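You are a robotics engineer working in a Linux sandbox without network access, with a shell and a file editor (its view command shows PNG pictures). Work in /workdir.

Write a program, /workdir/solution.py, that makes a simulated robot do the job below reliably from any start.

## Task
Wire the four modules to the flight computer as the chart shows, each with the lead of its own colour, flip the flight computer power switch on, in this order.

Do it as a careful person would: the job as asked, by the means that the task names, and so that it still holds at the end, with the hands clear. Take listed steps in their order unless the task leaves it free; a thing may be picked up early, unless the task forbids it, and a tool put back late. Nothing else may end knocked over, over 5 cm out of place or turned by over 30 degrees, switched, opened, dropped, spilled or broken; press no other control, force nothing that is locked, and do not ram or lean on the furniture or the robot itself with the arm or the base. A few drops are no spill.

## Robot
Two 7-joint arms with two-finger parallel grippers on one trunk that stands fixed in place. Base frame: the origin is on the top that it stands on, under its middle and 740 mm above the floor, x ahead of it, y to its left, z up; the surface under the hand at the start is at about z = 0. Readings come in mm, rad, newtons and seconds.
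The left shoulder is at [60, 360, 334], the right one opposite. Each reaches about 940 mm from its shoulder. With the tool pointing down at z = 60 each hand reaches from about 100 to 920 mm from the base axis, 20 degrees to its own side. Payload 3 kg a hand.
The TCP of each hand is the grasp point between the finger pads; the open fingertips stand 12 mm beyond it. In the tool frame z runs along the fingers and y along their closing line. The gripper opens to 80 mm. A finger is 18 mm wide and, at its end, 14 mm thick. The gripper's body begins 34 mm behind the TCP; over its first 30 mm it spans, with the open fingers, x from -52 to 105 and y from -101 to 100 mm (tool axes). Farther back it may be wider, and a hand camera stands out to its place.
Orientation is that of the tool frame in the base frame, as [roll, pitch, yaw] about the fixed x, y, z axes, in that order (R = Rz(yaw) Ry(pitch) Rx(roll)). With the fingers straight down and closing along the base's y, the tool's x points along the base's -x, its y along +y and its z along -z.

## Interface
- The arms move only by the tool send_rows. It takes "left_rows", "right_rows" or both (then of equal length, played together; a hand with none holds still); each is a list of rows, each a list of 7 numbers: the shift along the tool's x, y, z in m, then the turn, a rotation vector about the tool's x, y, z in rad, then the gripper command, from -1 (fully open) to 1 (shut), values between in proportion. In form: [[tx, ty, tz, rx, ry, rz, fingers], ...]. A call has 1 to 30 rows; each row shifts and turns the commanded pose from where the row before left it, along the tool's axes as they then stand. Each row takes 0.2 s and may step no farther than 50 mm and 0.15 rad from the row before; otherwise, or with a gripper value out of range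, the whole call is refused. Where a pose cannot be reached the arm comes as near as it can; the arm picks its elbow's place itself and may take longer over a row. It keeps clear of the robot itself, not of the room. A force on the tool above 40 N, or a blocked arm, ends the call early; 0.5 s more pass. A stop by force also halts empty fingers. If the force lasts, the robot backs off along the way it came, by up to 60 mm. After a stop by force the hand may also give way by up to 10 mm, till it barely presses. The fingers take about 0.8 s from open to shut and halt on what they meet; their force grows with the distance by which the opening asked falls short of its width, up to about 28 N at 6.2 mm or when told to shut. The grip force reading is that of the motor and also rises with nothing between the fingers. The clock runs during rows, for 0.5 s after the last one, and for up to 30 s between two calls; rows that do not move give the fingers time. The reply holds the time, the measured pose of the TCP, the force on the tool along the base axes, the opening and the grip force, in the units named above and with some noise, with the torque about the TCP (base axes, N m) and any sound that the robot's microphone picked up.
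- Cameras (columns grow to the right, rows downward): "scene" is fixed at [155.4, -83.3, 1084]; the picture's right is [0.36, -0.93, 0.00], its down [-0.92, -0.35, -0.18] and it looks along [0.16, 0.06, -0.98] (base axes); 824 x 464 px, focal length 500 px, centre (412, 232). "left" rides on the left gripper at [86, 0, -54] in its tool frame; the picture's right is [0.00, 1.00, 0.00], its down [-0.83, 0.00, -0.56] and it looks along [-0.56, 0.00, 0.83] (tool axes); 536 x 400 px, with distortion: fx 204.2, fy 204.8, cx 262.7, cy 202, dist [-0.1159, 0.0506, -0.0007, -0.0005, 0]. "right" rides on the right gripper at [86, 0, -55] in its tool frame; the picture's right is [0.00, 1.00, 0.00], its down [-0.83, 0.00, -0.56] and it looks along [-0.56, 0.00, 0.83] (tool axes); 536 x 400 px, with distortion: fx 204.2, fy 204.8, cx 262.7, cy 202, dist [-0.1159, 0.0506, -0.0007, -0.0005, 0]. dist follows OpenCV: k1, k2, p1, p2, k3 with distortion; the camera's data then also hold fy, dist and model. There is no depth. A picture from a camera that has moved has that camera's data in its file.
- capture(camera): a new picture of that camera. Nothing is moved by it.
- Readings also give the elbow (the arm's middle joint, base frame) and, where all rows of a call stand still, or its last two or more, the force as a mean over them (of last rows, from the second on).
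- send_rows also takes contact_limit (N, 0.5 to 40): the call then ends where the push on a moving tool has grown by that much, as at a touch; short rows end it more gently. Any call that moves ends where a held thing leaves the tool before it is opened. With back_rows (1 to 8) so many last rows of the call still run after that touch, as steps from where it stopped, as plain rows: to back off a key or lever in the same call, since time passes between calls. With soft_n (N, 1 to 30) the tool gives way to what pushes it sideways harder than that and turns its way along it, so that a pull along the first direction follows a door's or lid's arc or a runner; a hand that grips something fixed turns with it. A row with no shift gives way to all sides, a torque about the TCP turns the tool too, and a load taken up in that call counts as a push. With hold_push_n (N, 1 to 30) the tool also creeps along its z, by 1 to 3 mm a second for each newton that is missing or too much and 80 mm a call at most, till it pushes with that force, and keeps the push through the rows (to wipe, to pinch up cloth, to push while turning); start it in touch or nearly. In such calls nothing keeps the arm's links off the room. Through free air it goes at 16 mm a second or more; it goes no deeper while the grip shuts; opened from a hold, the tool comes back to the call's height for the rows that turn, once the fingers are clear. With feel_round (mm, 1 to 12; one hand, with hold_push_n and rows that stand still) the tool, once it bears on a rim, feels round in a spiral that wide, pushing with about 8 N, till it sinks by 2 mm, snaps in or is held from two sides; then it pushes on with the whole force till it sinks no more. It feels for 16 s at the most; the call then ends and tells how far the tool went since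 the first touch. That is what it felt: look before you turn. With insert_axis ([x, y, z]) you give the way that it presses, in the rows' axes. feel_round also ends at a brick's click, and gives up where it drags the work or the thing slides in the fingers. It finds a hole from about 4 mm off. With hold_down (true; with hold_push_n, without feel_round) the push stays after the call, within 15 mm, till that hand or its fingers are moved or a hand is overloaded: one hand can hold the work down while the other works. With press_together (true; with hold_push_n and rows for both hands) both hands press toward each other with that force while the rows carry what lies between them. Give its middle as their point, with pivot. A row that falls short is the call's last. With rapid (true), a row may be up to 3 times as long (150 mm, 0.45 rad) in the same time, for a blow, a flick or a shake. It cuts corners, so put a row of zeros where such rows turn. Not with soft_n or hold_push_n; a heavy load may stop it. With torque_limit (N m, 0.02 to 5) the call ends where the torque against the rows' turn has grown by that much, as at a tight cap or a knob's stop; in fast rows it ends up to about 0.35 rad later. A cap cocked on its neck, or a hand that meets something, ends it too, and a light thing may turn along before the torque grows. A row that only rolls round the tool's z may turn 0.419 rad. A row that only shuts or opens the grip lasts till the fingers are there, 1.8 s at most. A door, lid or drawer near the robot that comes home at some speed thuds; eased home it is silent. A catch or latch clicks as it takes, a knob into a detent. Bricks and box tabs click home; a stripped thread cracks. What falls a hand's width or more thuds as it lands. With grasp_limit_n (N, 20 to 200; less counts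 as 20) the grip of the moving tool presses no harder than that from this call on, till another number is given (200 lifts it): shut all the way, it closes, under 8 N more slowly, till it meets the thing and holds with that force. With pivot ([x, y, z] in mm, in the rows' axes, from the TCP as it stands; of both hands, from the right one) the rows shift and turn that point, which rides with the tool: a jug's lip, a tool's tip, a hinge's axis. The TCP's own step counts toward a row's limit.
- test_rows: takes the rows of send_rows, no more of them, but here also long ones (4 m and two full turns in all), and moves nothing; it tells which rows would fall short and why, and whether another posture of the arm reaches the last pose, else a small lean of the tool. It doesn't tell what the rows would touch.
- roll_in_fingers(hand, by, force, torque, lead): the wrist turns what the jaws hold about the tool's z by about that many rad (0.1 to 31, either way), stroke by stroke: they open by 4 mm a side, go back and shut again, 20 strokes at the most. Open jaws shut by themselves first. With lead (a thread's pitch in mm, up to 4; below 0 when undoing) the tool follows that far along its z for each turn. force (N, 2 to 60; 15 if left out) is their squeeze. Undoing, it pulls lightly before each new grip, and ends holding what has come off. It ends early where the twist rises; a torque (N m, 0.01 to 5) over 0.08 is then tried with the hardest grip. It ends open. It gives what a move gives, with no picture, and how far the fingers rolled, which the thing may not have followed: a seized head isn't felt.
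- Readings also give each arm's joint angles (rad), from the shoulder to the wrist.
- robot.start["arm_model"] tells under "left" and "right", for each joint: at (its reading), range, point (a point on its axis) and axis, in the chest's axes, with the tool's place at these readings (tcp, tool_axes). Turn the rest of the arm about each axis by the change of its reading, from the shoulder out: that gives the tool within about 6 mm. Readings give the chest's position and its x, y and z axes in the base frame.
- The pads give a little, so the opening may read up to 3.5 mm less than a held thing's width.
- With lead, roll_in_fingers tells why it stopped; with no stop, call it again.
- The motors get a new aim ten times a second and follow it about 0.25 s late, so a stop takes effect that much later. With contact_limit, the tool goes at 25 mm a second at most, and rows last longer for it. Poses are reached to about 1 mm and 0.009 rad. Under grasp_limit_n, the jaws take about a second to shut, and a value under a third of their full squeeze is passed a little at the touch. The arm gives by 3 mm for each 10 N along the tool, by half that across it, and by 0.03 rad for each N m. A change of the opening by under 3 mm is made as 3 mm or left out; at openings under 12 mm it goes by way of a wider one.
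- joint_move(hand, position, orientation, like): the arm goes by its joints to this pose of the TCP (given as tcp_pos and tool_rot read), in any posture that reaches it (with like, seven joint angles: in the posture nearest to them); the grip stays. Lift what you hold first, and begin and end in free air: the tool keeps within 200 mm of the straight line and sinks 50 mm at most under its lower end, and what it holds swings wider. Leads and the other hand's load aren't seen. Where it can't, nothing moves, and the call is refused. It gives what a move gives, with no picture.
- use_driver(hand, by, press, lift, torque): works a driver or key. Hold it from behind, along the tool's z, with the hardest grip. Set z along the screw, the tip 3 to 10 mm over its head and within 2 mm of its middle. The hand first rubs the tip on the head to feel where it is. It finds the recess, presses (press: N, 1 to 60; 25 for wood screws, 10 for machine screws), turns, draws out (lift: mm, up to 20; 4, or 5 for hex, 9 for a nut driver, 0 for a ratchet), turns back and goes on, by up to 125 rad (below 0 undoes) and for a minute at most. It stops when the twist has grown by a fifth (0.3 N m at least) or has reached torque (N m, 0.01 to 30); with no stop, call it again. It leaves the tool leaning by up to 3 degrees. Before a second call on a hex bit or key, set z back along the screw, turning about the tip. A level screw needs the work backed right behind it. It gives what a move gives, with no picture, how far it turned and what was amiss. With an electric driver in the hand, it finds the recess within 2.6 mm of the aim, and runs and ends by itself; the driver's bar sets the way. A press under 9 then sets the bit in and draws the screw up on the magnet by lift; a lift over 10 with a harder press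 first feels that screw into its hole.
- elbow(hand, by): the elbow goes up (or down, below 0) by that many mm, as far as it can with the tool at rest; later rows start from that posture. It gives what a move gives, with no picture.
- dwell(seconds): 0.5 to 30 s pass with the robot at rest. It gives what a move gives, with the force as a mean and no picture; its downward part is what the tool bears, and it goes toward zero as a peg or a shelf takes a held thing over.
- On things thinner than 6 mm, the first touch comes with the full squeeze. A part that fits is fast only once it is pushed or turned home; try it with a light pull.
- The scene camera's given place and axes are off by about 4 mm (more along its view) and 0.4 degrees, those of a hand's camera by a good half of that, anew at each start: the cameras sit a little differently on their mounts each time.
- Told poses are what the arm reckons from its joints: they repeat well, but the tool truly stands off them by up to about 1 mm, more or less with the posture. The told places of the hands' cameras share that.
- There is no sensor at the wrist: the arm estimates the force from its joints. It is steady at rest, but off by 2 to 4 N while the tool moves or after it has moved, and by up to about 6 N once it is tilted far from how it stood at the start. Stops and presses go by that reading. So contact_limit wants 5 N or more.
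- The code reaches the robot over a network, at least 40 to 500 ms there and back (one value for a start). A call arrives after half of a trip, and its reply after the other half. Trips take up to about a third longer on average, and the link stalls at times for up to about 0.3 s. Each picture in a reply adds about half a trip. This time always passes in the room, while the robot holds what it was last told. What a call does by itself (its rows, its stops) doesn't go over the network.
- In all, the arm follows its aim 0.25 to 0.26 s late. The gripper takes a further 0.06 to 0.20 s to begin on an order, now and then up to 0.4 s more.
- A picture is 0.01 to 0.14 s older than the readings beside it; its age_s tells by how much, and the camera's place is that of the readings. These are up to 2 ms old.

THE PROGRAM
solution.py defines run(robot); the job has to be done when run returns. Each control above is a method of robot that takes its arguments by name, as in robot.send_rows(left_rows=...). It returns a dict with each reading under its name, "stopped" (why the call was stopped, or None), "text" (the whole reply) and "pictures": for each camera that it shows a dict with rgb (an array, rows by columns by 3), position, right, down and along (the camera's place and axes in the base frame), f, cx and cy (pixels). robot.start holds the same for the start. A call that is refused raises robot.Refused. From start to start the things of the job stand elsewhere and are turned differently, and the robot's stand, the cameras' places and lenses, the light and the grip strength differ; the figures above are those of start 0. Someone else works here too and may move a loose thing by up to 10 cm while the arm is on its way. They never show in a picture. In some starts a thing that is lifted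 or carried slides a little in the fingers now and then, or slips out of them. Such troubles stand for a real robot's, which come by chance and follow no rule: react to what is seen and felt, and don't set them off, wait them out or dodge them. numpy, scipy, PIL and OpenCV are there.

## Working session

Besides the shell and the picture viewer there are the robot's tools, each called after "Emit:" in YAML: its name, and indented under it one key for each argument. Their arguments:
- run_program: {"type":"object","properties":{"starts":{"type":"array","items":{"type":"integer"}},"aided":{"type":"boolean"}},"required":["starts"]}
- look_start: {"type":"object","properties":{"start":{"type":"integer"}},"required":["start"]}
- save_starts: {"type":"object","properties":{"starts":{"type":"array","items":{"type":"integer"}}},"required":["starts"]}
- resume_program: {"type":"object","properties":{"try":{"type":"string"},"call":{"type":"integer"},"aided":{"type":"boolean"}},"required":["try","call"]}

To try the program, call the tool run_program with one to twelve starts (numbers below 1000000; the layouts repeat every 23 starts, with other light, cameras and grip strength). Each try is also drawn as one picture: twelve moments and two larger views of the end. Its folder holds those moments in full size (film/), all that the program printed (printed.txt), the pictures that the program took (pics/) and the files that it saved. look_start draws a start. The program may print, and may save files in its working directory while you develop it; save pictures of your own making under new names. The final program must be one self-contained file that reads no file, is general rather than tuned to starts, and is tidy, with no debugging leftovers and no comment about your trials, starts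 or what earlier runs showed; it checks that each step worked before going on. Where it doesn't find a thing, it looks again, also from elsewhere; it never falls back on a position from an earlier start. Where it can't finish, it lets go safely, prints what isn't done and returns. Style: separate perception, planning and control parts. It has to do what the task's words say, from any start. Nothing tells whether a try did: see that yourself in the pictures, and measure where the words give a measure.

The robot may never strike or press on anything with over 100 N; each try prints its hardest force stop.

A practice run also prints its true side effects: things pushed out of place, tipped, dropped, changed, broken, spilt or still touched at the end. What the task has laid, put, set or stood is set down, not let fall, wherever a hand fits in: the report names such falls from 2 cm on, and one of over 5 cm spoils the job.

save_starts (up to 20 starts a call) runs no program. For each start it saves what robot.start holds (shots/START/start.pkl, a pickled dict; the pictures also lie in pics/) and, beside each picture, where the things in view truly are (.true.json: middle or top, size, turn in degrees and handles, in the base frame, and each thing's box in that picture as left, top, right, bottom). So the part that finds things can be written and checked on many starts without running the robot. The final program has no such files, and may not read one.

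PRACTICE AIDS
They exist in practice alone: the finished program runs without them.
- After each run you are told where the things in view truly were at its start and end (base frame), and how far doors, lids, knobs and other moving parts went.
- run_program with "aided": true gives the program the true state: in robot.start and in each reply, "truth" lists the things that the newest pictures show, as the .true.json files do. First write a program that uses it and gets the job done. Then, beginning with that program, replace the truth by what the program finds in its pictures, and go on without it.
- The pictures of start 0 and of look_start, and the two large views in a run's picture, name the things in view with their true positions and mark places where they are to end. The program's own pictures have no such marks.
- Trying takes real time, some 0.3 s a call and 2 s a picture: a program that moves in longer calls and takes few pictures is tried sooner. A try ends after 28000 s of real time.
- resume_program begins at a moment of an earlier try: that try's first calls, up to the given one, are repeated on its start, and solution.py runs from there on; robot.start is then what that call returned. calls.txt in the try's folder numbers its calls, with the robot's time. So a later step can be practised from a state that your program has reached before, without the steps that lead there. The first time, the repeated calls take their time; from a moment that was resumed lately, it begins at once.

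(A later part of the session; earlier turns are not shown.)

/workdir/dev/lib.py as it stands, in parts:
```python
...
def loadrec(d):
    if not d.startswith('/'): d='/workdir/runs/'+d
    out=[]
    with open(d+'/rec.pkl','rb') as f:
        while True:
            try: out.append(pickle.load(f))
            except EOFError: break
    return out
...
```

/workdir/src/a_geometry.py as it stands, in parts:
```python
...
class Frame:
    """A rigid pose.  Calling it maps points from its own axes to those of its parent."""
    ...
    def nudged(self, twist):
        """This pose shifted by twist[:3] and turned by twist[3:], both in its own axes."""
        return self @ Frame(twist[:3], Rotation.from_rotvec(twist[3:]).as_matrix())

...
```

```bash
cd /workdir && ls runs dev && cat dev/S.sh dev/L.sh dev/lib.py dev/pics.py dev/tr.py && for s in 0 1 2 3 4 5 6 7; do echo "=== $s"; dev/S.sh 018_start$s; done
```

```text
dev:
L.sh
Q.pkl
S.sh
ba.py
ba2.py
base.py
base2.py
cam.py
col.py
kin.py
lib.py
mont.py
pics.py
q5r.npy
show.py
t1.py
t2.py
t3.py
t4.py
tr.py
u1.py
u2.py
u3.py
u4.py

runs:
002_start1
004_start0
005_start5
006_start0
007_start0
008_start0
009_start0
010_start0
011_start0
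012_start0
013_start0
013_start1
013_start10
013_start11
013_start2
013_start3
013_start4
013_start5
013_start6
013_start7
013_start8
013_start9
014_start0
015_start0
016_start0
016_start2
016_start3
016_start5
017_start0
017_start2
017_start3
017_start5
018_start0
018_start1
018_start2
018_start3
018_start4
018_start5
018_start6
018_start7
#!/bin/sh
# one line per move
/workdir/dev/L.sh $1 400 | grep -vE " sits | calib| module (red|green|blue|yellow) | chart " | python3 -c "
import sys,re
out=''
for l in sys.stdin:
    l=l.strip(); w=l.split()
    if len(w)<2: continue
    k=w[1]; rest=' '.join(w[2:])
    rest=re.sub(r'\s+',' ',rest).replace('[ ','[').replace('. ',' ').replace('.]',']').replace('.0,',',').replace('.0]',']').replace(', False','').replace(' False','' if k=='pick' else ' NO').replace('the ','').replace(' module','-m')
    if k=='lead': out+='\n'+w[0]+' '+re.sub(r' \[\[.*','',rest).replace(', ',',')
    elif k=='MOVE': out+=' => '+' '.join(rest.split()[1:])
    elif k=='pick': out+=' |pk '+rest.split('] ')[-1]
    elif k=='pinch': out+=' |pz '+rest.split()[-1]
    elif k=='push': out+=' |push '+re.sub(r'^(port .|\w+-m) ','',rest)
    elif k=='held': out+=' |held '+re.sub(r'(\.\d)\d',r'\1',rest)
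    elif k=='.':
        if 'CONTACT' in rest and 'heard' not in rest: out+=' c'+w[0][1:]
        elif 'test_rows' in rest: out+=' t!'
        elif rest.endswith('heard: snap'): pass
        else: out+=' <'+w[0]+' '+' '.join(rest.split()[2:])[:${2:-70}]+'>'
    else: out+=' |'+w[0]+' '+k+' '+rest[:60]
print(out)
"
#!/bin/sh
# compact log
sed -e 's/stopped in row \([0-9]*\) (\([a-z]*\) hand): the force on the tool changed.*/CONTACT r\1 \2/' -e 's/np.float64(\([-0-9]*\.[0-9]\)[0-9]*)/\1/g' -e 's/array(//g' /workdir/runs/$1/log.txt | cut -c1-${2:-170}
import sys,pickle,glob,numpy as np,cv2
from PIL import Image
np.set_printoptions(precision=2,suppress=True,linewidth=170)
VERB=[False]
def note(*a):
    if VERB[0]: print('   ',*a)
for f in sorted(glob.glob('/workdir/src/[a-w]_*.py')): exec(compile(open(f).read(),f,'exec'))
def save(im,f='/workdir/v/a.png'): Image.fromarray(np.clip(im,0,255).astype(np.uint8)).save(f)
def mapimg(T,leads={},s=1):
    im=np.where(T.source[...,None]>=0,200+10*(T.source[...,None]%4),90)*np.ones(3)
    C={'red':(230,0,0),'yellow':(220,170,0),'green':(0,150,0),'blue':(0,60,230)}
    for c,m in T.masks.items(): im[m]=C[c]
    im=np.ascontiguousarray(im.astype(np.uint8))
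    for c,l in leads.items():
        if l is None: continue
        cv2.polylines(im,[T.cells(l.cable).round().astype(np.int32)],False,(0,0,0),1)
        for p in l.plugs:
            if p:
                cv2.polylines(im,[T.cells(p.pose(np.array([[-14,-10,0],[-14,10,0],[14,10,0],[26,0,0],[14,-10,0]]))).round().astype(np.int32)],True,(255,0,255) if p.on_side else (0,0,0),1)
    return im[::-1,::-1]
def grid(ims,cols):
    h=max(i.shape[0] for i in ims);w=max(i.shape[1] for i in ims)
    W=np.zeros((h*((len(ims)+cols-1)//cols),w*cols,3),np.uint8)
    for k,i in enumerate(ims): W[k//cols*h:k//cols*h+i.shape[0],k%cols*w:k%cols*w+i.shape[1]]=i
    return W
def loadrec(d):
    if not d.startswith('/'): d='/workdir/runs/'+d
    out=[]
    with open(d+'/rec.pkl','rb') as f:
        while True:
            try: out.append(pickle.load(f))
            except EOFError: break
    return out
def unpack(r):
    r=dict(r)
    if r.get('pictures'): r['pictures']={c:{**p,'rgb':cv2.imdecode(p['rgb'],1)} for c,p in r['pictures'].items()}
    return r
def views_of(rec):
    """call number -> (side, View, truth)"""
    last=rec[0][2]; out={}
    for n,(name,kw,r) in enumerate(rec):
        if 'left_tcp_pos' in r: last=r
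        if name=='capture' and kw['camera']!='scene':
            s=kw['camera']; out[n]=(s,r,last)
    return out
def mkview(item,cal=None):
    s,r,last=item
    v=View(unpack(r)['pictures'][s],Frame(last[s+'_tcp_pos'],Rotation.from_euler('xyz',last[s+'_tool_rot']).as_matrix()),last[s+'_grip_width'])
    v.side=s; v.truth=r.get('truth')
    return v.adjust(*cal[s][:2]) if cal else v
class Stop(BaseException): pass
class Replay:
    class Refused(Exception): pass
    def __init__(s,d,upto=10**9): s.rec=loadrec(d); s.n=0; s.start=s.rec[0][2]; s.upto=upto
    def __getattr__(s,name):
        def call(**kw):
            s.n+=1
            if s.n>=len(s.rec) or s.n>s.upto or s.rec[s.n][0]!=name: raise Stop((s.n,name))
            if 'refused' in s.rec[s.n][2]: raise s.Refused()
            return unpack(s.rec[s.n][2])
        return call
def lab(im,t):
    im=np.ascontiguousarray(np.clip(im,0,255).astype(np.uint8)); cv2.putText(im,str(t),(3,12),0,0.45,(255,0,255)); return im
exec(open('/workdir/dev/lib.py').read())
import argparse
a=argparse.ArgumentParser(); a.add_argument('items',nargs='+'); a.add_argument('-c',type=int,default=3); a.add_argument('-s',type=float,default=1); a.add_argument('--crop'); a.add_argument('-g',type=float,default=1)
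a=a.parse_args(); ims=[]
for it in a.items:
    d,ns=it.split(':'); W=views_of(loadrec(d))
    sel=[]
    for t in ns.split(','):
        if '-' in t: lo,hi=map(int,t.split('-')); sel+=[n for n in W if lo<=n<=hi]
        else: sel.append(max(n for n in W if n<=int(t)))
    for n in sel:
        im=unpack(W[n][1])['pictures'][W[n][0]]['rgb']
        if a.crop: l,t,r,b=map(int,a.crop.split(',')); im=im[t:b,l:r]
        im=cv2.resize(im[::-1,::-1],None,fx=a.s,fy=a.s,interpolation=cv2.INTER_CUBIC if a.s>1 else cv2.INTER_AREA)
        ims.append(lab(255*(im/255.)**a.g,f'{d[4:]} #{n} {W[n][0]}'))
save(grid(ims,a.c))
exec(open('/workdir/dev/lib.py').read())
d,rg=sys.argv[1].split(':'); lo,hi=map(int,rg.split('-')); rec=loadrec(d)
for n in range(lo,hi+1):
    name,kw,r=rec[n]
    if name in('capture','test_rows'): print(n,name,kw.get('camera',''), r['text'][:150] if name=='test_rows' and 'short' in r['text'] else ''); continue
    if 'refused' in r: print(n,name,'REFUSED'); continue
    for s in ('left','right'):
        if s+'_rows' in kw or kw.get('hand')==s:
            if len(sys.argv)>2 and s!=sys.argv[2]: continue
            R=Rotation.from_euler('xyz',r[s+'_tool_rot']).as_matrix()@np.diag([-1.,1,-1]); y,l,ro=Rotation.from_matrix(R).as_euler('ZYX')
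            print(n,name[:5],s[0],len(kw.get(s+'_rows',[])),r['time_s'],np.round(r[s+'_tcp_pos'],1),'yl %.2f %.2f'%(y,-l),'F',np.round(r[s+'_ft_force']).astype(int),'w',r[s+'_grip_width'],'q',np.round(r[s+'_joint angles'],1),'STOP' if r['stopped'] else '', 'OOR' if 'out of reach' in r['text'] else '',' '.join(l for l in r['text'].split('\n') if l.startswith('heard')))
=== 0

#44 green 430 [([375,325],15,1),([406,205],14,1)] => right 35 [406 205] 14 port F 8.0 0.14 |pk 0.78 |held [1.2 -0 0.2] [0.1 1.3 -0.1] 0.8 19.1 <#60 heard: snap CONTACT r12 right> |push True [0.8 -1.2 0 ]
#67 green 430 [None,([362,274],67,1)] => right 15 [362 274] 67 green-m 8.0 0 |pk 0.87 |held [0.3 -0 -1.0] [0.0 2.7 -0.0] 0.5 19.1 c83 |push NO [-8 -0 -0.3] |held [0.4 0 -0.9] [0 2.7 -0.0] 0.6 19.1 <#92 right tool went since first touch: [9.3, -1.6, 0.6] heard: snap stoppe> |push True [1.7 -1.4 0.1]
#102 yellow 430 [([351,-352],-23,1),([399,-238],-24,1)] => left 47 [399 -238] -24 port A 8.0 0.14 |pk 0.96 |held [0.4 0 0.7] [-0.0 -1.0 0.0] 1.0 19.1 |push True [0.7 -0.2 0.3]
#124 yellow 435 [None,([328,-272],-61,0.89)] => left 8 [328 -272] -61 yellow-m 8.0 0.28 |pk 0.99 |held [0.2 -0 0.3] [0.0 -0.3 -0.0] 1.0 19.1 |push True [0.8 0.2 0.7]
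#159 blue 490 [([382,-161],-25,0.94),([428,-50],170,0.9)] => right 0 [382 -161] -25 blue-m 8.0 0 |#162 SETBACK plug does not lie free where it was seen
#174 blue 490 [([382,-160],-25,0.97),([428,-50],165,0.9)] => right 0 [382 -160] -25 blue-m 8.0 0 |#177 SETBACK plug does not lie free where it was seen
#185 blue 495 [([382,-160],-25,0.97),([428,-50],169,0.9)] => right 212 [390 -38] -10 drag [310 -43] |pz 12.1]
#207 blue 430 [([382,-161],-22,1),([350,-36],-1,0.98)] => left 0 [350 -36] -1 port C 8.0 0 |pk 0.98 |held [0.2 0 -0.2] [-0.0 0.8 0.0] 1.0 19.1 |push True [1 -0.1 -0.5]
#230 blue 435 [None,([382,-161],-21,0.94)] => left 250 [242 -110] -37 drag [211 67] c237 |pz 12.3] c242
#252 blue 435 [None,([269,-64],-61,0.83)] => right 15 [269 -64] -61 blue-m 8.0 0 |pk 0.9 |held [1.4 0 0.4] [-0.0 0.6 -0.0] 0.5 19.3 <#266 heard: snap CONTACT r12 right> |push True [-0 -0.6 -0 ]
#276 red 430 [([398,127],-1,1),([392,4],-5,0.85)] => left 51 [398 127] -1 red-m 8.0 0.28 |pk 1.0 |held [1 0 0.7] [-0.0 0.3 0.0] 1.0 19.1 <#296 heard: snap CONTACT r12 left> |push True [1.3 -0.2 0.3]
#304 red 435 [None,([394,5],-34,0.67)] => left 187 [359 30] -38 drag [299 26] |#307 SETBACK left arm was stopped on its way
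#318 red 435 [None,([394,5],-35,0.67)] => right 108 [394 5] -35 [315 -12] 8.0 0.28 |#321 SETBACK plug does not lie free where it was seen
#329 red 430 [None,([392,9],-32,0.62,True)] => left 190 [348 39] -39 drag [289 33] c336 |pz 12.2]
#354 red 435 [None,([336,12],-37,1)] => right 0 [336 12] -37 port E 24.3 0.0 |pk 1.0 |held [0.9 -0.1 0.5] [0.0 -0.7 -0.1] 1.0 5.9 |push True [1.1 -0.6 -1.1] |#388 switch [41.38 -69.93 74.77] <#391 heard: click> |#391 pushed [42.64 -70.23 81.84] True |#398 switch [58.62 -69.93 72.92] |#399 END 1367
=== 1

#41 green 425 [([402,271],-26,1),([455,381],-26,0.97)] => left 246 [421 398] -43 drag [361 403] c48 |pz 12.3]
#60 green 420 [([394,385],-29,1),([402,271],-26,1)] => left 50 [394 385] -29 port F 8.0 0.14 |pk 0.95 |held [0.0 -0 -0.8] [0.0 2.0 0 ] 1.0 19.2 <#77 heard: snap CONTACT r12 left> |push True [1.2 0.1 0.8]
#85 green 430 [None,([399,243],30,0.95)] => right 0 [399 243] 30 green-m 8.0 0 |#88 SETBACK right arm was stopped on its way
#93 green 430 [None,([399,244],31,0.95)] => right 0 [399 244] 31 green-m 8.0 0 |pk 0.77 |held [-0.7 0 -1.4] [-0 2.4 0 ] 0.8 19.2 |push True [0.8 -0.7 -0.5]
#113 yellow 475 [([474,-389],-33,1),None] t! t! => left 266 [333 -258] -89 drag [186 -196] |pz 11.8] c125
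#134 yellow 430 [([427,-360],-27,1),([524,-251],-2,1)] => left 237 [387 -223] -17 drag [269 -240] |#137 SETBACK left arm was stopped on its way
#142 yellow 425 [([427,-360],-27,1),([524,-251],-2,1)] => left 244 [369 -217] -19 drag [231 -236] c149 |pz 11.9]
#165 yellow 430 [([382,-338],-12,1),([389,-257],-4,1)] => right 30 [382 -338] -12 port A 8.0 0 |pk 0.99 |held [0.8 -0 0.2] [0.0 0.4 -0.0] 1.0 19.2 <#184 heard: snap CONTACT r12 right> |push True [-0 -0.2 0.4]
#191 yellow 430 [None,([387,-241],-22,1)] => left 8 [387 -241] -22 yellow-m 8.0 0.28 |#194 SETBACK left arm was stopped on its way
#199 yellow 425 [None,([387,-241],-25,1)] => left 193 [350 -223] -25 drag [312 -233] c206 |pz 11.9]
#220 yellow 440 [None,([346,-250],-36,1)] => left 8 [346 -250] -36 yellow-m 8.0 0.28 |pk 0.98 |held [0.3 -0 -0.0] [0.0 0.7 -0.1] 1.0 19.2 <#237 heard: snap CONTACT r11 left> |push True [-2.5 0.4 0.3]
#248 blue 435 [([413,15],-21,1),([369,-101],-20,0.78)] => left 4 [413 15] -21 port C 8.0 0.14 |pk 0.95 |held [-0.9 0.0 -1.5] [0.0 2.0 -0.1] 1.0 19.2 <#264 heard: snap CONTACT r12 left> |push True [-1 0.1 0.5]
#272 blue 435 [None,([368,-101],-11,0.8)] => right 186 [330 -94] -7 drag [271 -84] |pz 11.8]
#301 blue 440 [None,([310,-89],-9,1)] => right 0 [310 -89] -9 blue-m 8.0 0 |pk 1.0 |held [0.0 0 -0.5] [-0.0 1.3 0.1] 0.8 19.2 |push True [0.1 -0.3 0.2]
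#326 red 430 [([367,196],2,1),([368,73],-2,0.9)] => right 0 [368 73] -2 port E 24.3 0.0 |pk 1.0 |held [0.7 -0.0 0.4] [0.2 -0.5 -0.2] 1.0 5.4 |push True [0.8 -0.5 -1.4]
#351 red 435 [None,([368,194],31,1)] => left 51 [368 194] 31 red-m 8.0 0.28 |pk 0.76 |#362 SETBACK fingers did not close on lead alone
#372 red 435 [None,([379,213],49,1)] => left 51 [379 213] 49 red-m 8.0 0.28 |#376 SETBACK plug does not lie free where it was seen
#384 red 435 [None,([378,213],49,1)] => right 237 [278 122] 39 drag [213 -1] |#387 SETBACK right arm was stopped on its way
#395 red 440 [None,([379,212],49,1)] => right 249 [252 98] 57 drag [186 -26] c403 |pz ]
#424 red 445 [None,([292,108],52,1)] => left 51 [292 108] 52 red-m 8.0 0.28 |pk 1.0 |held [0.7 0 -0.1] [-0.0 1.9 0.0] 1.0 19.2 <#441 heard: snap CONTACT r12 left> |push True [0.2 0.7 0.9] |#461 switch [41.22 -69.6 74.9 ] <#464 heard: click> |#464 pushed [42.11 -69.47 81.71] True |#471 switch [59.24 -69.63 73.12] |#472 END 1497
=== 2

#41 green 430 [([386,157],-15,1),([417,278],-14,1)] => right 20 [417 278] -14 port F 8.0 0.28 |#44 SETBACK right arm was stopped on its way
#49 green 430 [([386,157],-14,1),([417,278],-15,1)] => right 24 [386 157] -14 port F 8.0 0.14 |pk 0.97 |held [1.1 -0 0.0] [0 1.7 0.0] 1.0 18.9 |push True [1.9 -0.5 -0.6]
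#74 green 430 [None,([406,254],46,0.96)] => right 204 [373 217] 28 drag [314 230] |pz 11.3]
#93 green 435 [None,([336,244],39,1)] => right 0 [336 244] 39 green-m 8.0 0 |#96 SETBACK right arm was stopped on its way
#101 green 435 [None,([336,244],40,1)] => right 194 [308 221] 40 drag [268 221] |#104 SETBACK right arm was stopped on its way
#112 green 430 [None,([336,244],39,1)] => right 199 [293 209] 48 drag [253 209] c119 |pz 11.6]
#132 green 435 [None,([290,231],52,1)] => right 0 [290 231] 52 green-m 8.0 0 |pk 0.91 |held [1.3 0 -0.2] [-0.0 1.9 0.1] 0.5 18.9 |push True [1.4 -0.4 -0.6]
#158 yellow 430 [([292,-237],-5,0.97),([300,-113],-4,0.95)] => left 0 [292 -237] -5 port A 8.0 0 |pk 0.96 |held [0.8 -0 0.5] [0.0 -0.3 -0.0] 1.0 18.9 <#177 heard: snap CONTACT r12 left> |push True [0.9 0 -0.1]
#184 yellow 345 [None,([298,-108],-41,0.97,True)] => right 261 [229 -34] -77 drag [189 -30] c191 |pz 12.9]
#206 yellow 415 [None,([252,-112],-51,1)] => left 8 [252 -112] -51 yellow-m 8.0 0.28 |#210 SETBACK plug does not lie free where it was seen
#218 yellow 415 [None,([252,-113],-51,1)] => left 197 [229 -81] -61 drag [189 -86] |#221 SETBACK left arm was stopped on its way
#229 yellow 415 [None,([252,-113],-51,1)] => left 8 [252 -113] -51 yellow-m 8.0 0.28 |#233 SETBACK plug does not lie free where it was seen
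#241 yellow 415 [None,([252,-113],-51,1)] => left 262 [202 -42] -60 drag [192 -3] |pz 12.4] c253
#263 yellow 420 [None,([226,-80],-63,1)] => left 8 [226 -80] -63 yellow-m 8.0 0.28 |pk 0.8 |held [0.3 -0 0.8] [0.0 -1.1 -0.0] 0.6 18.9 <#280 heard: snap CONTACT r12 left> |push True [0.9 0.3 1.1]
#291 blue 420 [([371,-42],3,1),([370,-167],3,0.58)] => left 0 [371 -42] 3 port C 8.0 0 |pk 0.94 |held [0.4 -0 -0.4] [0.0 1.4 -0 ] 0.9 18.9 |push True [1.6 0.3 -0.2]
#315 blue 440 [None,([380,-165],-8,0.82)] => left 189 [342 -159] -12 drag [303 -166] |pz 12.4] <#324 stopped in row 1 (left hand): force on tool passed its limit at 40 N (> |#324 SETBACK fingers did not close on lead alone
#339 blue 440 [None,([378,-168],-11,0.79)] => left 195 [324 -157] -13 drag [284 -163] |#341 SETBACK left arm was stopped on its way
#349 blue 440 [None,([379,-167],-12,0.76)] => left 201 [312 -151] -17 drag [253 -158] c356 |pz 12.5]
< truncated lines 244-268 >
...[-0.1 0 -0.1 ] [0 0.1 -0 ] 1.0 5.8 |push True [0.8 0.4 -1.3] |#502 switch [41.18 -69.82 73.79] <#505 heard: click> |#505 pushed [42.58 -69.14 80.64] True |#512 switch [59.01 -70.06 73.22] |#513 END 1798
=== 4

#41 green 430 [([398,322],-9,0.95),([418,445],-10,0.93)] => left 4 [418 445] -10 port F 8.0 0.14 |pk 0.91 |held [0.7 -0 0.1 ] [0.0 1.0 -0.0] 0.9 19.2 |push True [1.9 -0.6 -0.2]
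#65 green 440 [None,([393,303],28,1)] => right 235 [285 234] 31 drag [212 139] |#68 SETBACK right arm was stopped on its way
#73 green 440 [None,([393,303],28,1)] => right 238 [276 229] 36 drag [203 134] |pz 12.4] c85
#92 green 375 [None,([283,245],56,0.85)] => right 0 [283 245] 56 green-m 8.0 0 |pk 0.76 |held [0 0 0] [0 0 0] 0.0 19.2
#124 green 240 [None,([384,-113],-20,0.76)] => right 0 [384 -113] -20 green-m 8.0 0 |pk 0.82 |held [0.4 0 0.2] [-0.0 -0.1 0.0] 0.6 19.4 c143 |push NO [-2.9 0.4 0.7] |held [1 -0 0.6] [0.0 -0.3 -0.0] 0.6 19.4 <#152 right tool went since first touch: [3.5, -0.1, 2.4] stopped in row 10 > |push NO [-1.5 0.1 1.8]
#172 green 235 [None,([390,-114],-22,0.8)] => right 193 [356 -104] -36 drag [327 -131] c179 |pz 12.6] |#181 SETBACK fingers did not close on lead alone
#197 green 235 [None,([390,-114],-22,0.73)] => right 0 [390 -114] -22 green-m 8.0 0 |pk 0.65 |held [1.1 0 0.8] [-0.0 -0.4 0.0] 0.7 19.6 c214 |push NO [-4.3 0.3 -0.1] |held [1.1 0 0.8] [-0.0 -0.4 0.0] 0.7 19.6 <#223 right tool went since first touch: [1.9, 2.5, 9.6]> |push NO [-2.8 3 8.8]
#243 green 245 [None,([389,-113],-23,0.69)] => right 200 [344 -105] -48 drag [318 -136] c250 |pz 16.2] |#252 SETBACK fingers did not close on lead alone
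#262 yellow 430 [([283,-223],11,1),([237,-102],13,0.64)] => left 0 [283 -223] 11 port A 8.0 0 |pk 0.97 |held [0.7 -0 0.7] [0.1 -0.7 -0.2] 1.0 19.2 |push True [0.9 -0.5 0.4]
#288 yellow 335 [None,([253,-56],-97,0.97,True)] => right 233 [251 41] -82 drag [185 117] c295 |pz 12.5]
#311 yellow 415 [None,([234,34],-59,1)] => right 35 [234 34] -59 yellow-m 8.0 0.28 |pk 1.0 |held [-0.1 -0 0.5] [0.0 -1.5 -0.0] 0.5 19.1 <#329 heard: snap CONTACT r12 right> |push True [1.4 0.4 0.3]
#337 blue 430 [([432,93],23,1),([478,-23],16,0.98)] => right 209 [387 -59] 21 drag [287 -62] c344 |pz 12.6]
#356 blue 425 [([385,-47],13,1),([432,93],24,1)] => right 0 [385 -47] 13 blue-m 8.0 0 |pk 0.99 |held [0.8 0 0.7 ] [-0.0 -0.5 0.1] 0.9 19.2 |push True [1.8 0.6 -0.2]
#382 blue 440 [None,([431,90],36,0.98)] => left 205 [384 55] 21 drag [329 79] c389 |pz 12.3]
#407 blue 430 [None,([364,93],33,1)] => left 0 [364 93] 33 port C 8.0 0 |pk 0.8 |#418 SETBACK plug slipped from fingers c420
#427 blue 430 [None,([363,116],37,0.97)] => left 0 [363 116] 37 port C 8.0 0 |pk 0.81 |held [0.0 -0 0.1] [0.0 -0.3 -0.0] 0.9 19.2 <#441 heard: snap CONTACT r12 left> |push True [2.4 -0.7 0.2]
#451 red 430 [([403,150],21,1),([389,256],45,0.61,True)] => left 0 [403 150] 21 port E 24.3 0.0 |pk 0.85 |held [1.5 0.5 1.0] [0.4 -1.3 0.3] 1.0 5.8 |push True [1.6 -0.2 -2 ]
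#477 red 435 [None,([389,255],44,0.63,True)] => right 193 [358 245] 5 drag [318 246] |pz 12.5]
#496 red 440 [None,([361,251],23,1)] => right 113 [361 251] 23 [386 266] 8.0 0 |pk 1.0
#522 red 435 [None,([388,267],24,0.88)] => left 102 [388 267] 24 [386 266] 8.0 0 |pk 1.0 |#529 CRASH Traceback (most recent call last): |File "solution.py", line 1365, in run |try: _run(_Rec(robot))  |File "solution.py", line 1324, in run |File "solution.py", line 1270, in wire |(self.do_carry if isinstance(move, Carry) else self.do_drag)(self.arms[move.si |File "solution.py", line 1224, in do_carry |held = self.pick(arm, colour, move.start, move.grip) |File "solution.py", line 1186, in pick |arm.go(tool, step=3, contact_limit=7) |File "solution.py", line 953, in go |if not self.move(*poses, **options): |File "solution.py", line 947, in move |self.reply = self.robot.send_rows(**{f'{self.side}_rows': rows[first:firs |File "solution.py", line 1359, in call |if (r.get('time_s') or 0) > _CAP: raise SystemExit('time cap') |SystemExit: time cap |#529 END 1783
=== 5

#41 yellow 430 [([495,-380],10,0.92),([465,-259],18,0.82)] => left 214 [386 -276] 13 drag [307 -266] c48 |pz 12.5]
#60 yellow 430 [([390,-262],3,1),([495,-380],7,1)] => right 390 [408 -388] 34 drag [350 -374] c67 |pz 12.4]
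#80 yellow 430 [([391,-260],22,1),([432,-351],15,1)] => right 48 [432 -351] 15 port A 8.0 0.28 |pk 0.85 |held [0.3 0 0.0] [-0.0 0.6 0.0] 1.0 19.2 |push True [0.1 0.2 0.2]
#104 yellow 440 [None,([391,-230],-41,1)] => left 8 [391 -230] -41 yellow-m 8.0 0.28 |pk 0.97 |held [1.4 0.2 0.8] [0.0 0 0.1] 1.0 19.2 |push True [1.9 0.2 0.3]
#131 green 430 [([376,291],11,1),([401,169],12,1)] => right 24 [376 291] 11 port F 8.0 0.14 |#134 SETBACK right arm was stopped on its way
#142 green 430 [([376,291],12,1),([401,170],12,1)] => right 24 [401 170] 12 port F 8.0 0.14 |pk 0.76 |held [0.2 -0 -0.1] [0.0 0.7 -0.0] 0.9 19.2 |push True [2.1 -0.2 -0.5]
#168 green 435 [None,([380,287],55,1)] => right 201 [358 254] 38 drag [318 256] |#171 SETBACK right arm was stopped on its way
#176 green 435 [None,([380,287],56,1)] => right 208 [345 233] 58 drag [290 256] |pz 12.3]
#196 green 430 [None,([320,281],42,1)] => right 0 [320 281] 42 green-m 8.0 0 |pk 0.73 |held [0 0 0] [0 0 0] 0.0 19.2
#216 green 425 [None,([359,-185],-39,1,True)] => left 233 [283 -104] -68 drag [200 -217] |#219 SETBACK left arm was stopped on its way
#224 green 425 [None,([359,-185],-40,0.97,True)] => left 248 [279 -94] -68 drag [222 -265] c231 |pz 12.6] |#233 SETBACK fingers did not close on lead alone
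#243 green 420 [None,([359,-184],-40,1,True)] t! t! => left 233 [282 -103] -66 drag [199 -216] c252 |pz 12.6] |#254 SETBACK fingers did not close on lead alone
#264 blue 425 [([328,-134],-1,1),([329,-9],-1,0.98)] => right 0 [328 -134] -1 blue-m 8.0 0 |pk 0.85 |held [0.3 -0 -0.1] [0.0 0.8 -0.1] 0.3 19.2 c278
#288 blue 470 [([390,-296],-30,1),None] => right 40 [390 -296] -30 blue-m 8.0 0.14 |pk 0.91 |held [-0.1 0 -0.2] [-0.0 0.2 0.0] 1.0 19.2 |push True [1.4 0 0.2]
#314 blue 470 [None,None] t! t! t! t! t! t! => right 343 [259 -75] 76 drag [229 -102] c327 |pz 12.6]
#339 blue 430 [None,([271,-15],59,1)] => left 0 [271 -15] 59 port C 8.0 0 |pk 0.95 |held [0.5 -0.1 -0.3] [0.0 1.4 -0.2] 1.0 19.2 <#356 heard: snap CONTACT r12 left> |push True [1.1 -0.6 -0.4]
#366 red 435 [([344,59],-19,1),([366,-41],-17,1)] => left 51 [344 59] -19 red-m 8.0 0.28 |pk 0.95 |held [0.8 0 0.6] [-0.0 0.2 0.0] 1.0 19.2 |push True [2 0 0.5]
#391 red 430 [None,([366,-41],-17,1)] => right 100 [366 -41] -17 [303 -12] 8.0 0 |pk 0.95 c400 |#400 SETBACK right arm was stopped on its way
#405 red 435 [None,([349,-56],-73,1)] => right 108 [349 -56] -73 [303 -12] 8.0 0.28 |pk 0.9
#427 red 435 [None,([299,-13],-57,0.91)] => left 100 [299 -13] -57 [278 48] 8.0 0 |pk 0.86
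#459 red 440 [None,([282,47],-40,1)] => right 4 [282 47] -40 port E 8.0 0.14 |#462 CRASH Traceback (most recent call last): |File "solution.py", line 1365, in run |try: _run(_Rec(robot))  |File "solution.py", line 1324, in run |File "solution.py", line 1270, in wire |(self.do_carry if isinstance(move, Carry) else self.do_drag)(self.arms[move.si |File "solution.py", line 1224, in do_carry |held = self.pick(arm, colour, move.start, move.grip) |File "solution.py", line 1172, in pick |arm.go(*approach(expected @ grip.tool)) |File "solution.py", line 953, in go |if not self.move(*poses, **options): |File "solution.py", line 947, in move |self.reply = self.robot.send_rows(**{f'{self.side}_rows': rows[first:firs |File "solution.py", line 1359, in call |if (r.get('time_s') or 0) > _CAP: raise SystemExit('time cap') |SystemExit: time cap |#462 END 1836
=== 6

#41 yellow 430 [([418,-294],23,1),([468,-408],26,1)] => right 220 [433 -425] 18 drag [353 -432] c48 |pz 12.2]
#60 yellow 420 [([394,-431],1,1),([417,-295],19,1)] => right 8 [394 -431] 1 port A 8.0 0 |pk 0.99 |held [0.9 0 0.6] [-0.0 -0.5 0.0] 1.0 19.0 <#77 heard: snap CONTACT r12 right> |push True [0.9 -0 0.4]
#84 yellow 430 [None,([411,-268],-43,1)] => left 206 [373 -229] -25 drag [315 -244] |#87 SETBACK left arm was stopped on its way
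#92 yellow 430 [None,([411,-268],-43,0.98)] => left 209 [365 -221] -26 drag [307 -237] c99 |pz 12.2]
#111 yellow 430 [None,([361,-250],-29,1)] => left 8 [361 -250] -29 yellow-m 8.0 0.28 |pk 0.98 |held [-0.1 -0.1 0.2 ] [-0.0 -0.1 0.1] 0.7 19.0 <#127 heard: snap CONTACT r12 left> |push True [-0.1 0.4 0.1]
#134 green 420 [([437,255],-30,1),None] => left 332 [420 406] -28 drag [273 569] c141 |pz 12.3]
#156 green 425 [([354,357],-44,0.95),([341,513],-43,0.9)] => left 79 [341 513] -43 port F 8.0 0.14 |pk 0.95 |held [0.3 -0 -0.6 ] [0.0 1.9 0.0] 1.0 19.0 |push True [2.6 0.3 -0.8]
#182 green 430 [None,([351,308],69,0.96)] => right 82 [351 308] 69 green-m 8.0 0.28 |pk 0.8 |held [1.3 0 0.4] [-0.0 1.8 0.1] 0.8 19.0 |push True [1.5 0.1 0.2]
#210 blue 430 [([371,-55],12,0.98),([399,-176],8,0.87)] => left 0 [371 -55] 12 port C 8.0 0 |pk 1.0 |held [0 0 0] [0 0 0] 0.0 19.0
#237 blue 430 [([339,-19],9,0.98),([400,-176],6,0.82)] => left 0 [339 -19] 9 port C 8.0 0 |pk 1.0 |held [-0.2 0 -0.1] [-0.0 0.0 0.1] 1.0 19.1 <#256 heard: snap CONTACT r12 left> |push True [0.6 -0.1 -0.2]
#263 blue 435 [None,([401,-176],-14,1,True)] => left 242 [265 -133] -36 drag [190 -14] |#266 SETBACK left arm was stopped on its way
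#271 blue 435 [None,([401,-176],-15,1,True)] => left 248 [253 -123] -43 drag [225 34] c278 |pz 12.3]
#293 blue 440 [None,([303,-101],-58,0.93)] => right 4 [303 -101] -58 blue-m 8.0 0 |pk 1.0 |held [1.3 0 0.1] [-0.0 0.9 0.2] 0.6 19.0 |push True [2.2 -0.4 -0.3]
#322 red 430 [([367,48],-38,1),([400,159],-25,0.78)] => right 0 [367 48] -38 port E 24.3 0.0 |#325 SETBACK right arm was stopped on its way
#333 red 430 [([367,48],-39,1),([400,160],-24,0.82)] => left 183 [336 71] -35 drag [299 56] c340 |pz 12.3]
#355 red 430 [([338,56],-3,1),([400,159],-25,0.79)] => right 0 [338 56] -3 port E 24.3 0.0 |pk 1.0 c363 |#363 SETBACK right arm was stopped on its way
#377 red 430 [([338,56],-5,1),([400,160],-24,0.79)] => left 181 [300 61] -13 drag [261 51] c384 |pz 12.4]
#399 red 430 [([300,49],-15,1),([400,159],-17,0.78)] => right 0 [300 49] -15 port E 24.3 0.0 |pk 1.0 c407 |#407 SETBACK right arm was stopped on its way
#415 red 430 [([301,49],-14,1),([400,160],-24,0.78)] => left 181 [263 58] -15 drag [223 54] c422 |pz 12.4]
#437 red 430 [([264,43],-31,1),([400,159],-18,0.82)] => right 0 [264 43] -31 port E 24.3 0.0 |#440 SETBACK right arm was stopped on its way
#448 red 430 [([264,42],-31,1),([400,159],-18,0.76)] => left 182 [231 63] -31 drag [191 57] |pz 12.3]
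#471 red 430 [([226,35],-44,1),([400,159],-22,0.78)] => right 0 [226 35] -44 port E 24.3 0.0 |pk 0.99 |held [1.4 0.0 1 ] [0.0 -1.2 -0.6] 0.9 5.8 |push True [1.5 0.1 -0.6] |#487 CRASH Traceback (most recent call last): |File "solution.py", line 1365, in run |try: _run(_Rec(robot))  |File "solution.py", line 1324, in run |File "solution.py", line 1270, in wire |(self.do_carry if isinstance(move, Carry) else self.do_drag)(self.arms[move.si |File "solution.py", line 1229, in do_carry |return arm.release()  |File "solution.py", line 1003, in release |self.fingers(self.width + 12) |File "solution.py", line 991, in fingers |File "solution.py", line 947, in move |self.reply = self.robot.send_rows(**{f'{self.side}_rows': rows[first:firs |File "solution.py", line 1359, in call |if (r.get('time_s') or 0) > _CAP: raise SystemExit('time cap') |SystemExit: time cap |#487 END 1643
=== 7

#44 green 430 [([372,310],21,1),([388,191],30,1)] => right 24 [388 191] 30 port F 8.0 0.14 |#47 SETBACK right arm was stopped on its way
#55 green 430 [([372,310],21,1),([387,192],30,1)] => left 63 [372 310] 21 green-m 8.0 0 |pk 0.9 |held [0 0 0] [0 0 0] 0.0 19.2
#88 green 245 [([353,136],58,1),([363,-114],-48,1)] => right 0 [363 -114] -48 green-m 8.0 0 |pk 1.0 |held [2.2 0 0.3] [-0.0 1.8 0.0] 0.7 19.2 |push True [3.3 -0.7 -0 ]
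#111 green 305 [None,([346,118],66,0.91)] => right 243 [304 42] 53 drag [237 -81] |#114 SETBACK right arm was stopped on its way
#120 green 305 [None,([346,118],67,0.93)] => left 253 [294 26] 82 drag [194 26] c126 |#126 SETBACK left arm was stopped on its way
#135 green 305 [None,([346,117],67,0.91)] => left 239 [296 17] -63 drag [242 -90] c142 |pz 16.3]
#163 green 240 [None,([328,54],66,0.84)] => right 233 [310 -31] -41 drag [292 -109] c170 |pz 12.6] |#172 SETBACK fingers did not close on lead alone
#188 green 240 [None,([328,54],66,0.84)] => right 236 [316 -38] -45 drag [306 -117] c195 |pz 12.4] |#197 SETBACK fingers did not close on lead alone
#207 yellow 430 [([371,-300],-8,1),([387,-177],-6,1)] => left 32 [371 -300] -8 port A 8.0 0 |pk 1.0 |held [0.4 -0 0.4 ] [0.0 -0.3 -0.0] 1.0 19.2 <#227 heard: snap CONTACT r12 left> |push True [1.2 0.1 -0 ]
#235 yellow 440 [None,([393,-152],-30,1)] => right 20 [393 -152] -30 yellow-m 8.0 0.28 |pk 1.0 |held [1.3 0 1.6] [-0.0 -0.8 0.0] 1.0 19.1 |push True [1.7 -0.6 0.4]
#260 blue 430 [([433,-47],21,1),([433,66],7,1)] => left 4 [433 66] 7 port C 8.0 0.14 |#264 SETBACK plug does not lie free where it was seen
#269 blue 435 [([433,-47],20,1),([433,67],7,1)] => left 21 [433 -47] 20 blue-m 8.0 0.28 |#273 SETBACK plug does not lie free where it was seen
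#281 blue 430 [([433,-47],21,1),([433,66],5,1)] => right 184 [387 -64] 17 drag [350 -51] c288 |pz 12.6]
#301 blue 425 [([398,-51],3,1),([432,67],7,1)] => right 0 [398 -51] 3 blue-m 8.0 0 |pk 1.0 |held [0.8 0 0.4] [-0.0 -0.1 0.1] 0.6 19.2 |push True [1.8 -0.3 0.5]
#324 blue 440 [None,([415,64],37,1)] t! => left 477 [283 -141] -83 drag [303 -300] c332 |pz 12.5] c337 <#341 heard: pop, pop>
#366 blue 170 [([384,561],180,1),None] => left 209 [535 598] 1 drag [336 609] c373 |pz 12.4]
#391 blue 415 [([410,443],-119,0.87),([259,474],-121,0.71)] => left 213 [433 491] 69 drag [304 585] |pz 12.5]
#418 blue 105 [([328,533],-66,0.91),None] => left 215 [296 610] -72 drag [269 639] |pz 12.3]
#446 red 145 [([311,109],-67,1,True),([413,147],-13,1)] => left 57 [413 147] -13 red-m 8.0 0.28 |pk 0.99 c456 |#456 SETBACK left arm was stopped on its way <#457 heard: pop> c458
#487 yellow 170 [None,([412,106],-64,0.84)] => right 245 [370 230] 43 drag [251 95] |#490 SETBACK right arm was stopped on its way
#504 yellow 170 [None,([412,106],-64,0.87)] => right 248 [383 237] 20 drag [236 102] |pz 12.3] |#513 SETBACK fingers did not close on lead alone |#527 CRASH Traceback (most recent call last): |File "solution.py", line 1365, in run |try: _run(_Rec(robot))  |File "solution.py", line 1324, in run |File "solution.py", line 1262, in wire
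table, = self.trace(colour,views,doubts // 2) |File "solution.py", line 1159, in trace |views = views + self.look_down(frame, *further[count]) |File "solution.py", line 1053, in look_down |self.move_both(lambda arm: frame @ hand((x, y * arm.sign, z), lean=lean)) |File "solution.py", line 1042, in move_both |reply = self.robot.send_rows(left_rows=left, right_rows=right) |File "solution.py", line 1359, in call |if (r.get('time_s') or 0) > _CAP: raise SystemExit('time cap') |SystemExit: time cap |#527 END 1741
```

```bash
cd /workdir && python3 dev/tr.py 018_start2:318-327 && python3 dev/tr.py 018_start0:188-197 && python3 dev/tr.py 018_start6:357-365 && python3 dev/pics.py 018_start6:209,236,261,262 018_start7:43,87 -c 3 -s 1
```

```text
318 send_ l 20 557.6 [ 344.4 -158.2   73.5] yl -0.21 -0.10 F [-2 -1  0] w 17.8 q [ 0.9  0.6  0.1  2.  -0.   0.7  0.8]   
319 capture left 
320 send_ l 1 560.0 [ 342.2 -161.1   32.3] yl -0.21 -0.01 F [-1  0 -2] w 17.8 q [ 1.   0.6  0.1  2.  -0.1  0.5  0.9]   
321 send_ l 5 561.7 [ 342.1 -161.6   15.5] yl -0.21 0.00 F [ 0  0 -2] w 17.8 q [ 1.   0.7  0.1  2.  -0.1  0.5  0.9]   
322 send_ l 7 563.7 [ 342.1 -161.3   12.4] yl -0.20 0.01 F [-2  0  2] w 17.8 q [ 1.   0.7  0.1  2.  -0.1  0.4  0.9]   
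323 send_ l 1 564.5 [ 342.1 -161.3   12.4] yl -0.20 0.00 F [-2  1  0] w 17.8 q [ 1.   0.7  0.1  2.  -0.1  0.5  0.9]   
324 send_ l 1 565.4 [ 341.5 -160.7   13. ] yl -0.20 0.00 F [-2  2  0] w 8.6 q [ 1.   0.7  0.1  2.  -0.1  0.4  0.9] STOP  
325 send_ l 1 566.7 [ 341.6 -160.8   12.5] yl -0.20 0.00 F [-1  1 -1] w 1.9 q [ 1.   0.7  0.1  2.  -0.1  0.4  0.9]   
326 send_ l 1 567.6 [ 341.5 -160.8   13.5] yl -0.20 0.00 F [-2  0 -1] w 1.9 q [ 1.   0.7  0.1  2.  -0.1  0.5  0.9]   
327 send_ l 1 568.6 [ 341.5 -160.7   14.5] yl -0.20 0.00 F [-2  0 -2] w 13.8 q [ 1.   0.7  0.1  2.  -0.1  0.5  0.9]   
188 send_ r 15 364.9 [391.7 -39.8  72.4] yl -0.17 -0.09 F [ 0 -2  0] w 18.1 q [ 0.4  0.3  0.3  2.5 -0.   0.4  0.9]   
189 capture right 
190 send_ r 1 367.5 [389.4 -39.1  32.7] yl -0.17 -0.01 F [ 0 -1  0] w 18.1 q [ 0.6  0.4  0.1  2.5 -0.2  0.3  1.1]   
191 send_ r 5 369.2 [390.2 -38.8  14.8] yl -0.18 0.00 F [ 0 -1  0] w 18.1 q [ 0.6  0.5  0.1  2.5 -0.2  0.2  1.1]   
192 send_ r 6 371.1 [390.  -38.9  12.1] yl -0.17 0.00 F [ 1 -1  1] w 18.1 q [ 0.6  0.5  0.1  2.5 -0.3  0.2  1.1]   
193 send_ r 1 372.0 [390.  -38.9  12.1] yl -0.17 0.00 F [1 0 2] w 18.1 q [ 0.6  0.5  0.1  2.5 -0.3  0.2  1.1]   
194 send_ r 1 373.1 [389.4 -38.5  12.3] yl -0.17 0.00 F [0 1 2] w 2.7 q [ 0.6  0.5  0.1  2.5 -0.3  0.2  1.1]   
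195 send_ r 8 377.8 [309.8 -43.4  33.4] yl 0.12 -0.00 F [1 0 0] w 2.9 q [ 0.7  0.3  0.2  2.7 -0.3  0.2  1. ]   
196 send_ r 1 378.7 [309.9 -43.5  33.1] yl 0.13 -0.00 F [1 0 0] w 2.9 q [ 0.7  0.3  0.2  2.7 -0.3  0.2  1. ]   
197 send_ r 5 380.4 [310.1 -43.7  13.6] yl 0.13 -0.00 F [ 0 -2  0] w 2.9 q [ 0.7  0.4  0.1  2.6 -0.4  0.1  1.1]   
357 test_rows  
358 send_ r 18 680.4 [315.5  57.1  72.6] yl -0.05 -0.09 F [-1  0  1] w 17.0 q [ 0.5  0.4  0.4  2.4 -0.2  0.5  1.2]   
359 capture right 
360 send_ r 1 682.5 [315.1  57.5  44.5] yl -0.05 -0.00 F [1 0 1] w 17.0 q [ 0.7  0.4  0.3  2.4 -0.4  0.4  1.3]   
361 capture right 
362 send_ r 1 684.3 [315.   57.8  27.6] yl -0.05 -0.00 F [ 0 -2  1] w 17.0 q [ 0.7  0.5  0.3  2.4 -0.4  0.3  1.4]   
363 send_ r 5 685.4 [315.1  57.8  25.7] yl -0.05 -0.00 F [-1 -2 -1] w 17.0 q [ 0.7  0.5  0.3  2.4 -0.4  0.3  1.4] STOP  
364 send_ r 6 687.3 [399.6  59.  161. ] yl -0.05 -0.00 F [0 0 0] w 17.0 q [ 0.5  0.3  0.4  2.2 -0.2  0.7  1.1]   
365 send_ l 15 691.0 [340.5 559.4 299.8] yl -0.00 -0.01 F [ 0 -1  0] w 79.4 q [-0.3 -0.6 -0.3  2.7 -0.2  1.  -0.5]   
365 send_ r 15 691.0 [ 337.6 -560.3  297.4] yl 0.00 0.01 F [0 0 1] w 17.0 q [-0.2 -0.7 -0.4  2.7 -0.3  1.  -0.4]   
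```

View /workdir/v/a.png

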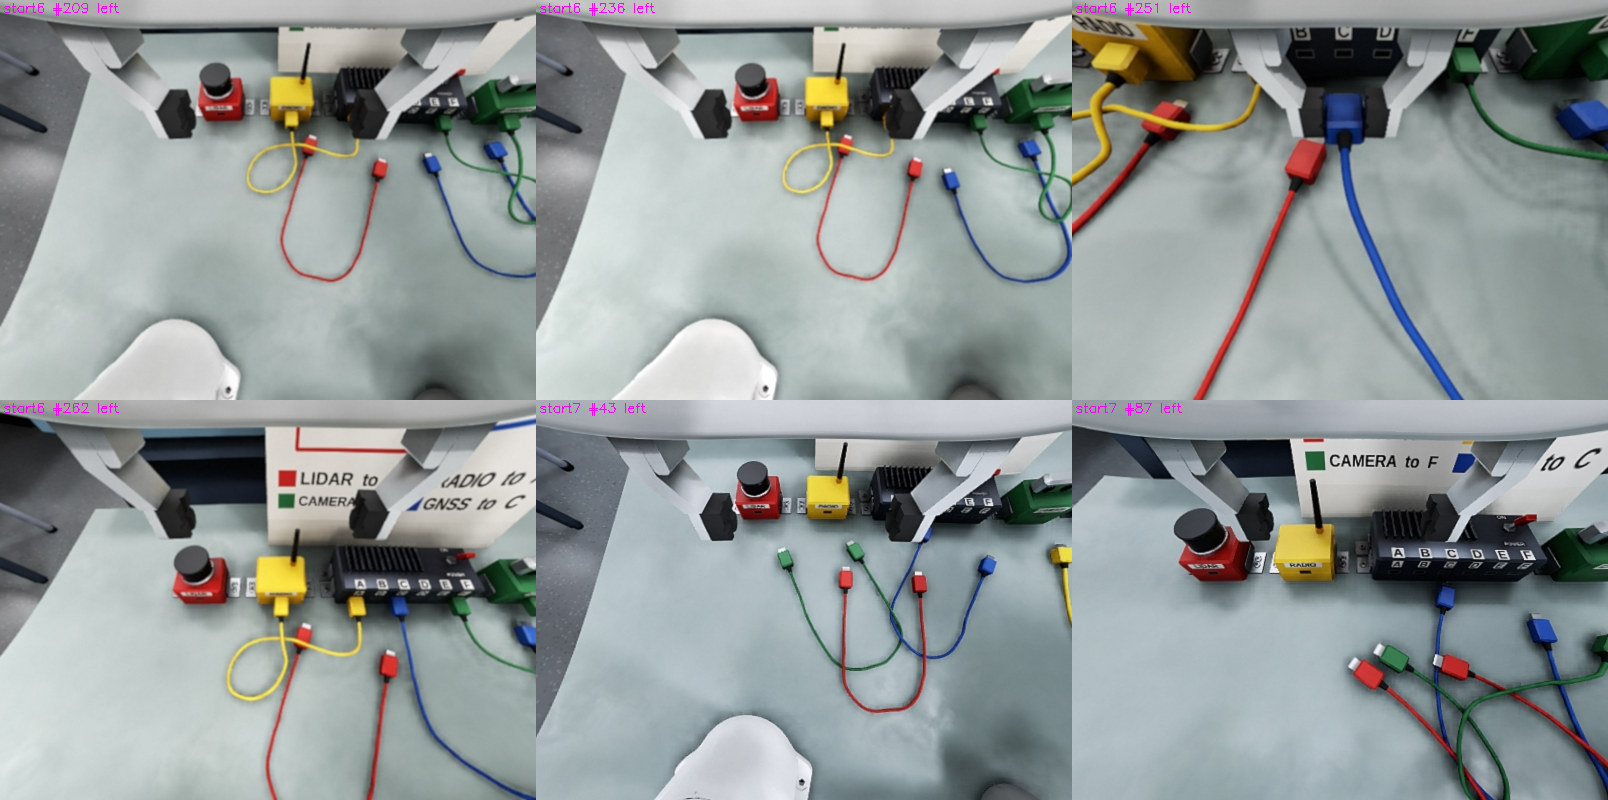

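```bash
cd /workdir && cat > dev/t5.py <<'E'
exec(open('/workdir/dev/lib.py').read())
def P(r,s): return Frame(r[s+'_tcp_pos'],Rotation.from_euler('xyz',r[s+'_tool_rot']).as_matrix())
def play(f,rows):
    for r in rows: f=f.nudged(np.r_[np.array(r[:3])*1000,r[3:6]])
    return f
E1=[];E2=[]
for d in sys.argv[1:]:
    rec=loadrec(d); last=rec[0][2]; aim={s:P(last,s) for s in('left','right')}
    for n,(name,kw,r) in enumerate(rec):
        if n==0 or 'left_tcp_pos' not in r or name=='capture': continue
        for s in aim:
            if s+'_rows' in kw and name=='send_rows':
                a=play(P(last,s),kw[s+'_rows']); b=play(aim[s],kw[s+'_rows']); m=P(r,s)
                L=np.linalg.norm(m.p-P(last,s).p)
                if r['stopped'] or 'out of reach' in r['text'] or 'hold_push_n' in kw: aim[s]=m; continue
                E1.append((L,np.linalg.norm(a.p-m.p),np.linalg.norm(b.p-m.p),Rotation.from_matrix(a.R.T@m.R).magnitude(),Rotation.from_matrix(b.R.T@m.R).magnitude(),n)); aim[s]=b
            elif kw.get('hand')==s: aim[s]=P(r,s)
        last=r
E=np.array(E1)
for lo,hi in((0,3),(3,30),(30,100),(100,300),(300,2000)):
    e=E[(E[:,0]>=lo)&(E[:,0]<hi)]
    print(lo,hi,len(e),'meas',np.percentile(e[:,1],[50,90,100]),'cmd',np.percentile(e[:,2],[50,90,100]),'rot',np.percentile(e[:,3],[50,90])*1000,np.percentile(e[:,4],[50,90])*1000)
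print(E[:40])
E
python3 dev/t5.py 018_start0 018_start1
```

```text
0 3 177 meas [0.41 1.11 1.6 ] cmd [ 1.71  6.18 11.82] rot [3.42 8.36] [ 7.35 13.53]
3 30 99 meas [0.71 1.36 7.88] cmd [ 2.63  7.69 11.82] rot [4.61 7.78] [ 7.37 13.35]
30 100 127 meas [0.73 1.37 7.12] cmd [1.64 5.77 7.33] rot [4.98 9.17] [ 6.5  12.31]
100 300 63 meas [0.88 1.51 2.3 ] cmd [1.31 5.56 6.74] rot [ 6.94 10.53] [ 6.75 11.25]
300 2000 266 meas [1.8  3.49 6.95] cmd [ 1.94  5.68 10.72] rot [ 8.16 12.31] [ 7.76 13.18]
[[ 60.2    0.77   0.77   0.     0.     1.  ]
 [ 43.6    0.63   0.63   0.     0.     1.  ]
 [ 70.5    0.83   0.26   0.     0.     2.  ]
 [211.71   0.99   0.44   0.     0.     2.  ]
 [172.68   0.55   0.46   0.     0.     3.  ]
 [170.36   1.37   1.04   0.01   0.01   3.  ]
 [381.18   0.71   0.24   0.01   0.01   6.  ]
 [380.37   1.71   1.51   0.01   0.01   6.  ]
 [502.8    3.39   1.29   0.01   0.01   7.  ]
 [ 84.46   1.72   0.65   0.01   0.     9.  ]
 [ 34.06   1.18   1.1    0.     0.    11.  ]
 [ 35.87   0.88   1.19   0.01   0.    13.  ]
 [ 82.99   1.11   1.64   0.01   0.    15.  ]
 [ 96.79   0.3    1.02   0.01   0.    17.  ]
 [254.54   1.88   1.31   0.     0.    19.  ]
 [371.48   2.34   1.38   0.01   0.    21.  ]
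 [584.54   2.14   1.39   0.01   0.01  23.  ]
 [  1.61   0.37   1.31   0.     0.01  23.  ]
 [498.55   1.22   1.63   0.01   0.01  24.  ]
 [ 83.72   1.46   0.69   0.01   0.01  26.  ]
 [ 34.85   0.64   0.86   0.01   0.    28.  ]
 [ 36.06   0.56   0.55   0.01   0.01  30.  ]
 [ 83.07   1.04   0.89   0.01   0.01  32.  ]
 [ 96.56   0.55   1.5    0.01   0.01  34.  ]
 [248.78   0.48   1.33   0.01   0.    36.  ]
 [  2.53   0.46   1.45   0.01   0.01  38.  ]
 [354.31   1.62   0.92   0.     0.    38.  ]
 [371.06   3.78   1.1    0.01   0.01  39.  ]
 [371.11   0.57   1.39   0.01   0.01  39.  ]
 [108.7    1.05   0.87   0.01   0.    42.  ]
 [112.49   0.99   1.31   0.01   0.    42.  ]
 [348.26   2.06   1.44   0.01   0.01  45.  ]
 [348.73   1.31   1.59   0.01   0.    45.  ]
 [798.48   3.97   3.2    0.01   0.01  47.  ]
 [ 28.05   1.48   2.11   0.01   0.    49.  ]
 [ 17.06   0.97   2.28   0.01   0.    51.  ]
 [ 12.04   0.43   2.27   0.01   0.    52.  ]
 [  0.1    0.1    2.28   0.     0.    53.  ]
 [289.24   0.92   1.92   0.01   0.01  54.  ]
 [ 64.42   0.55   1.38   0.     0.01  56.  ]]
```

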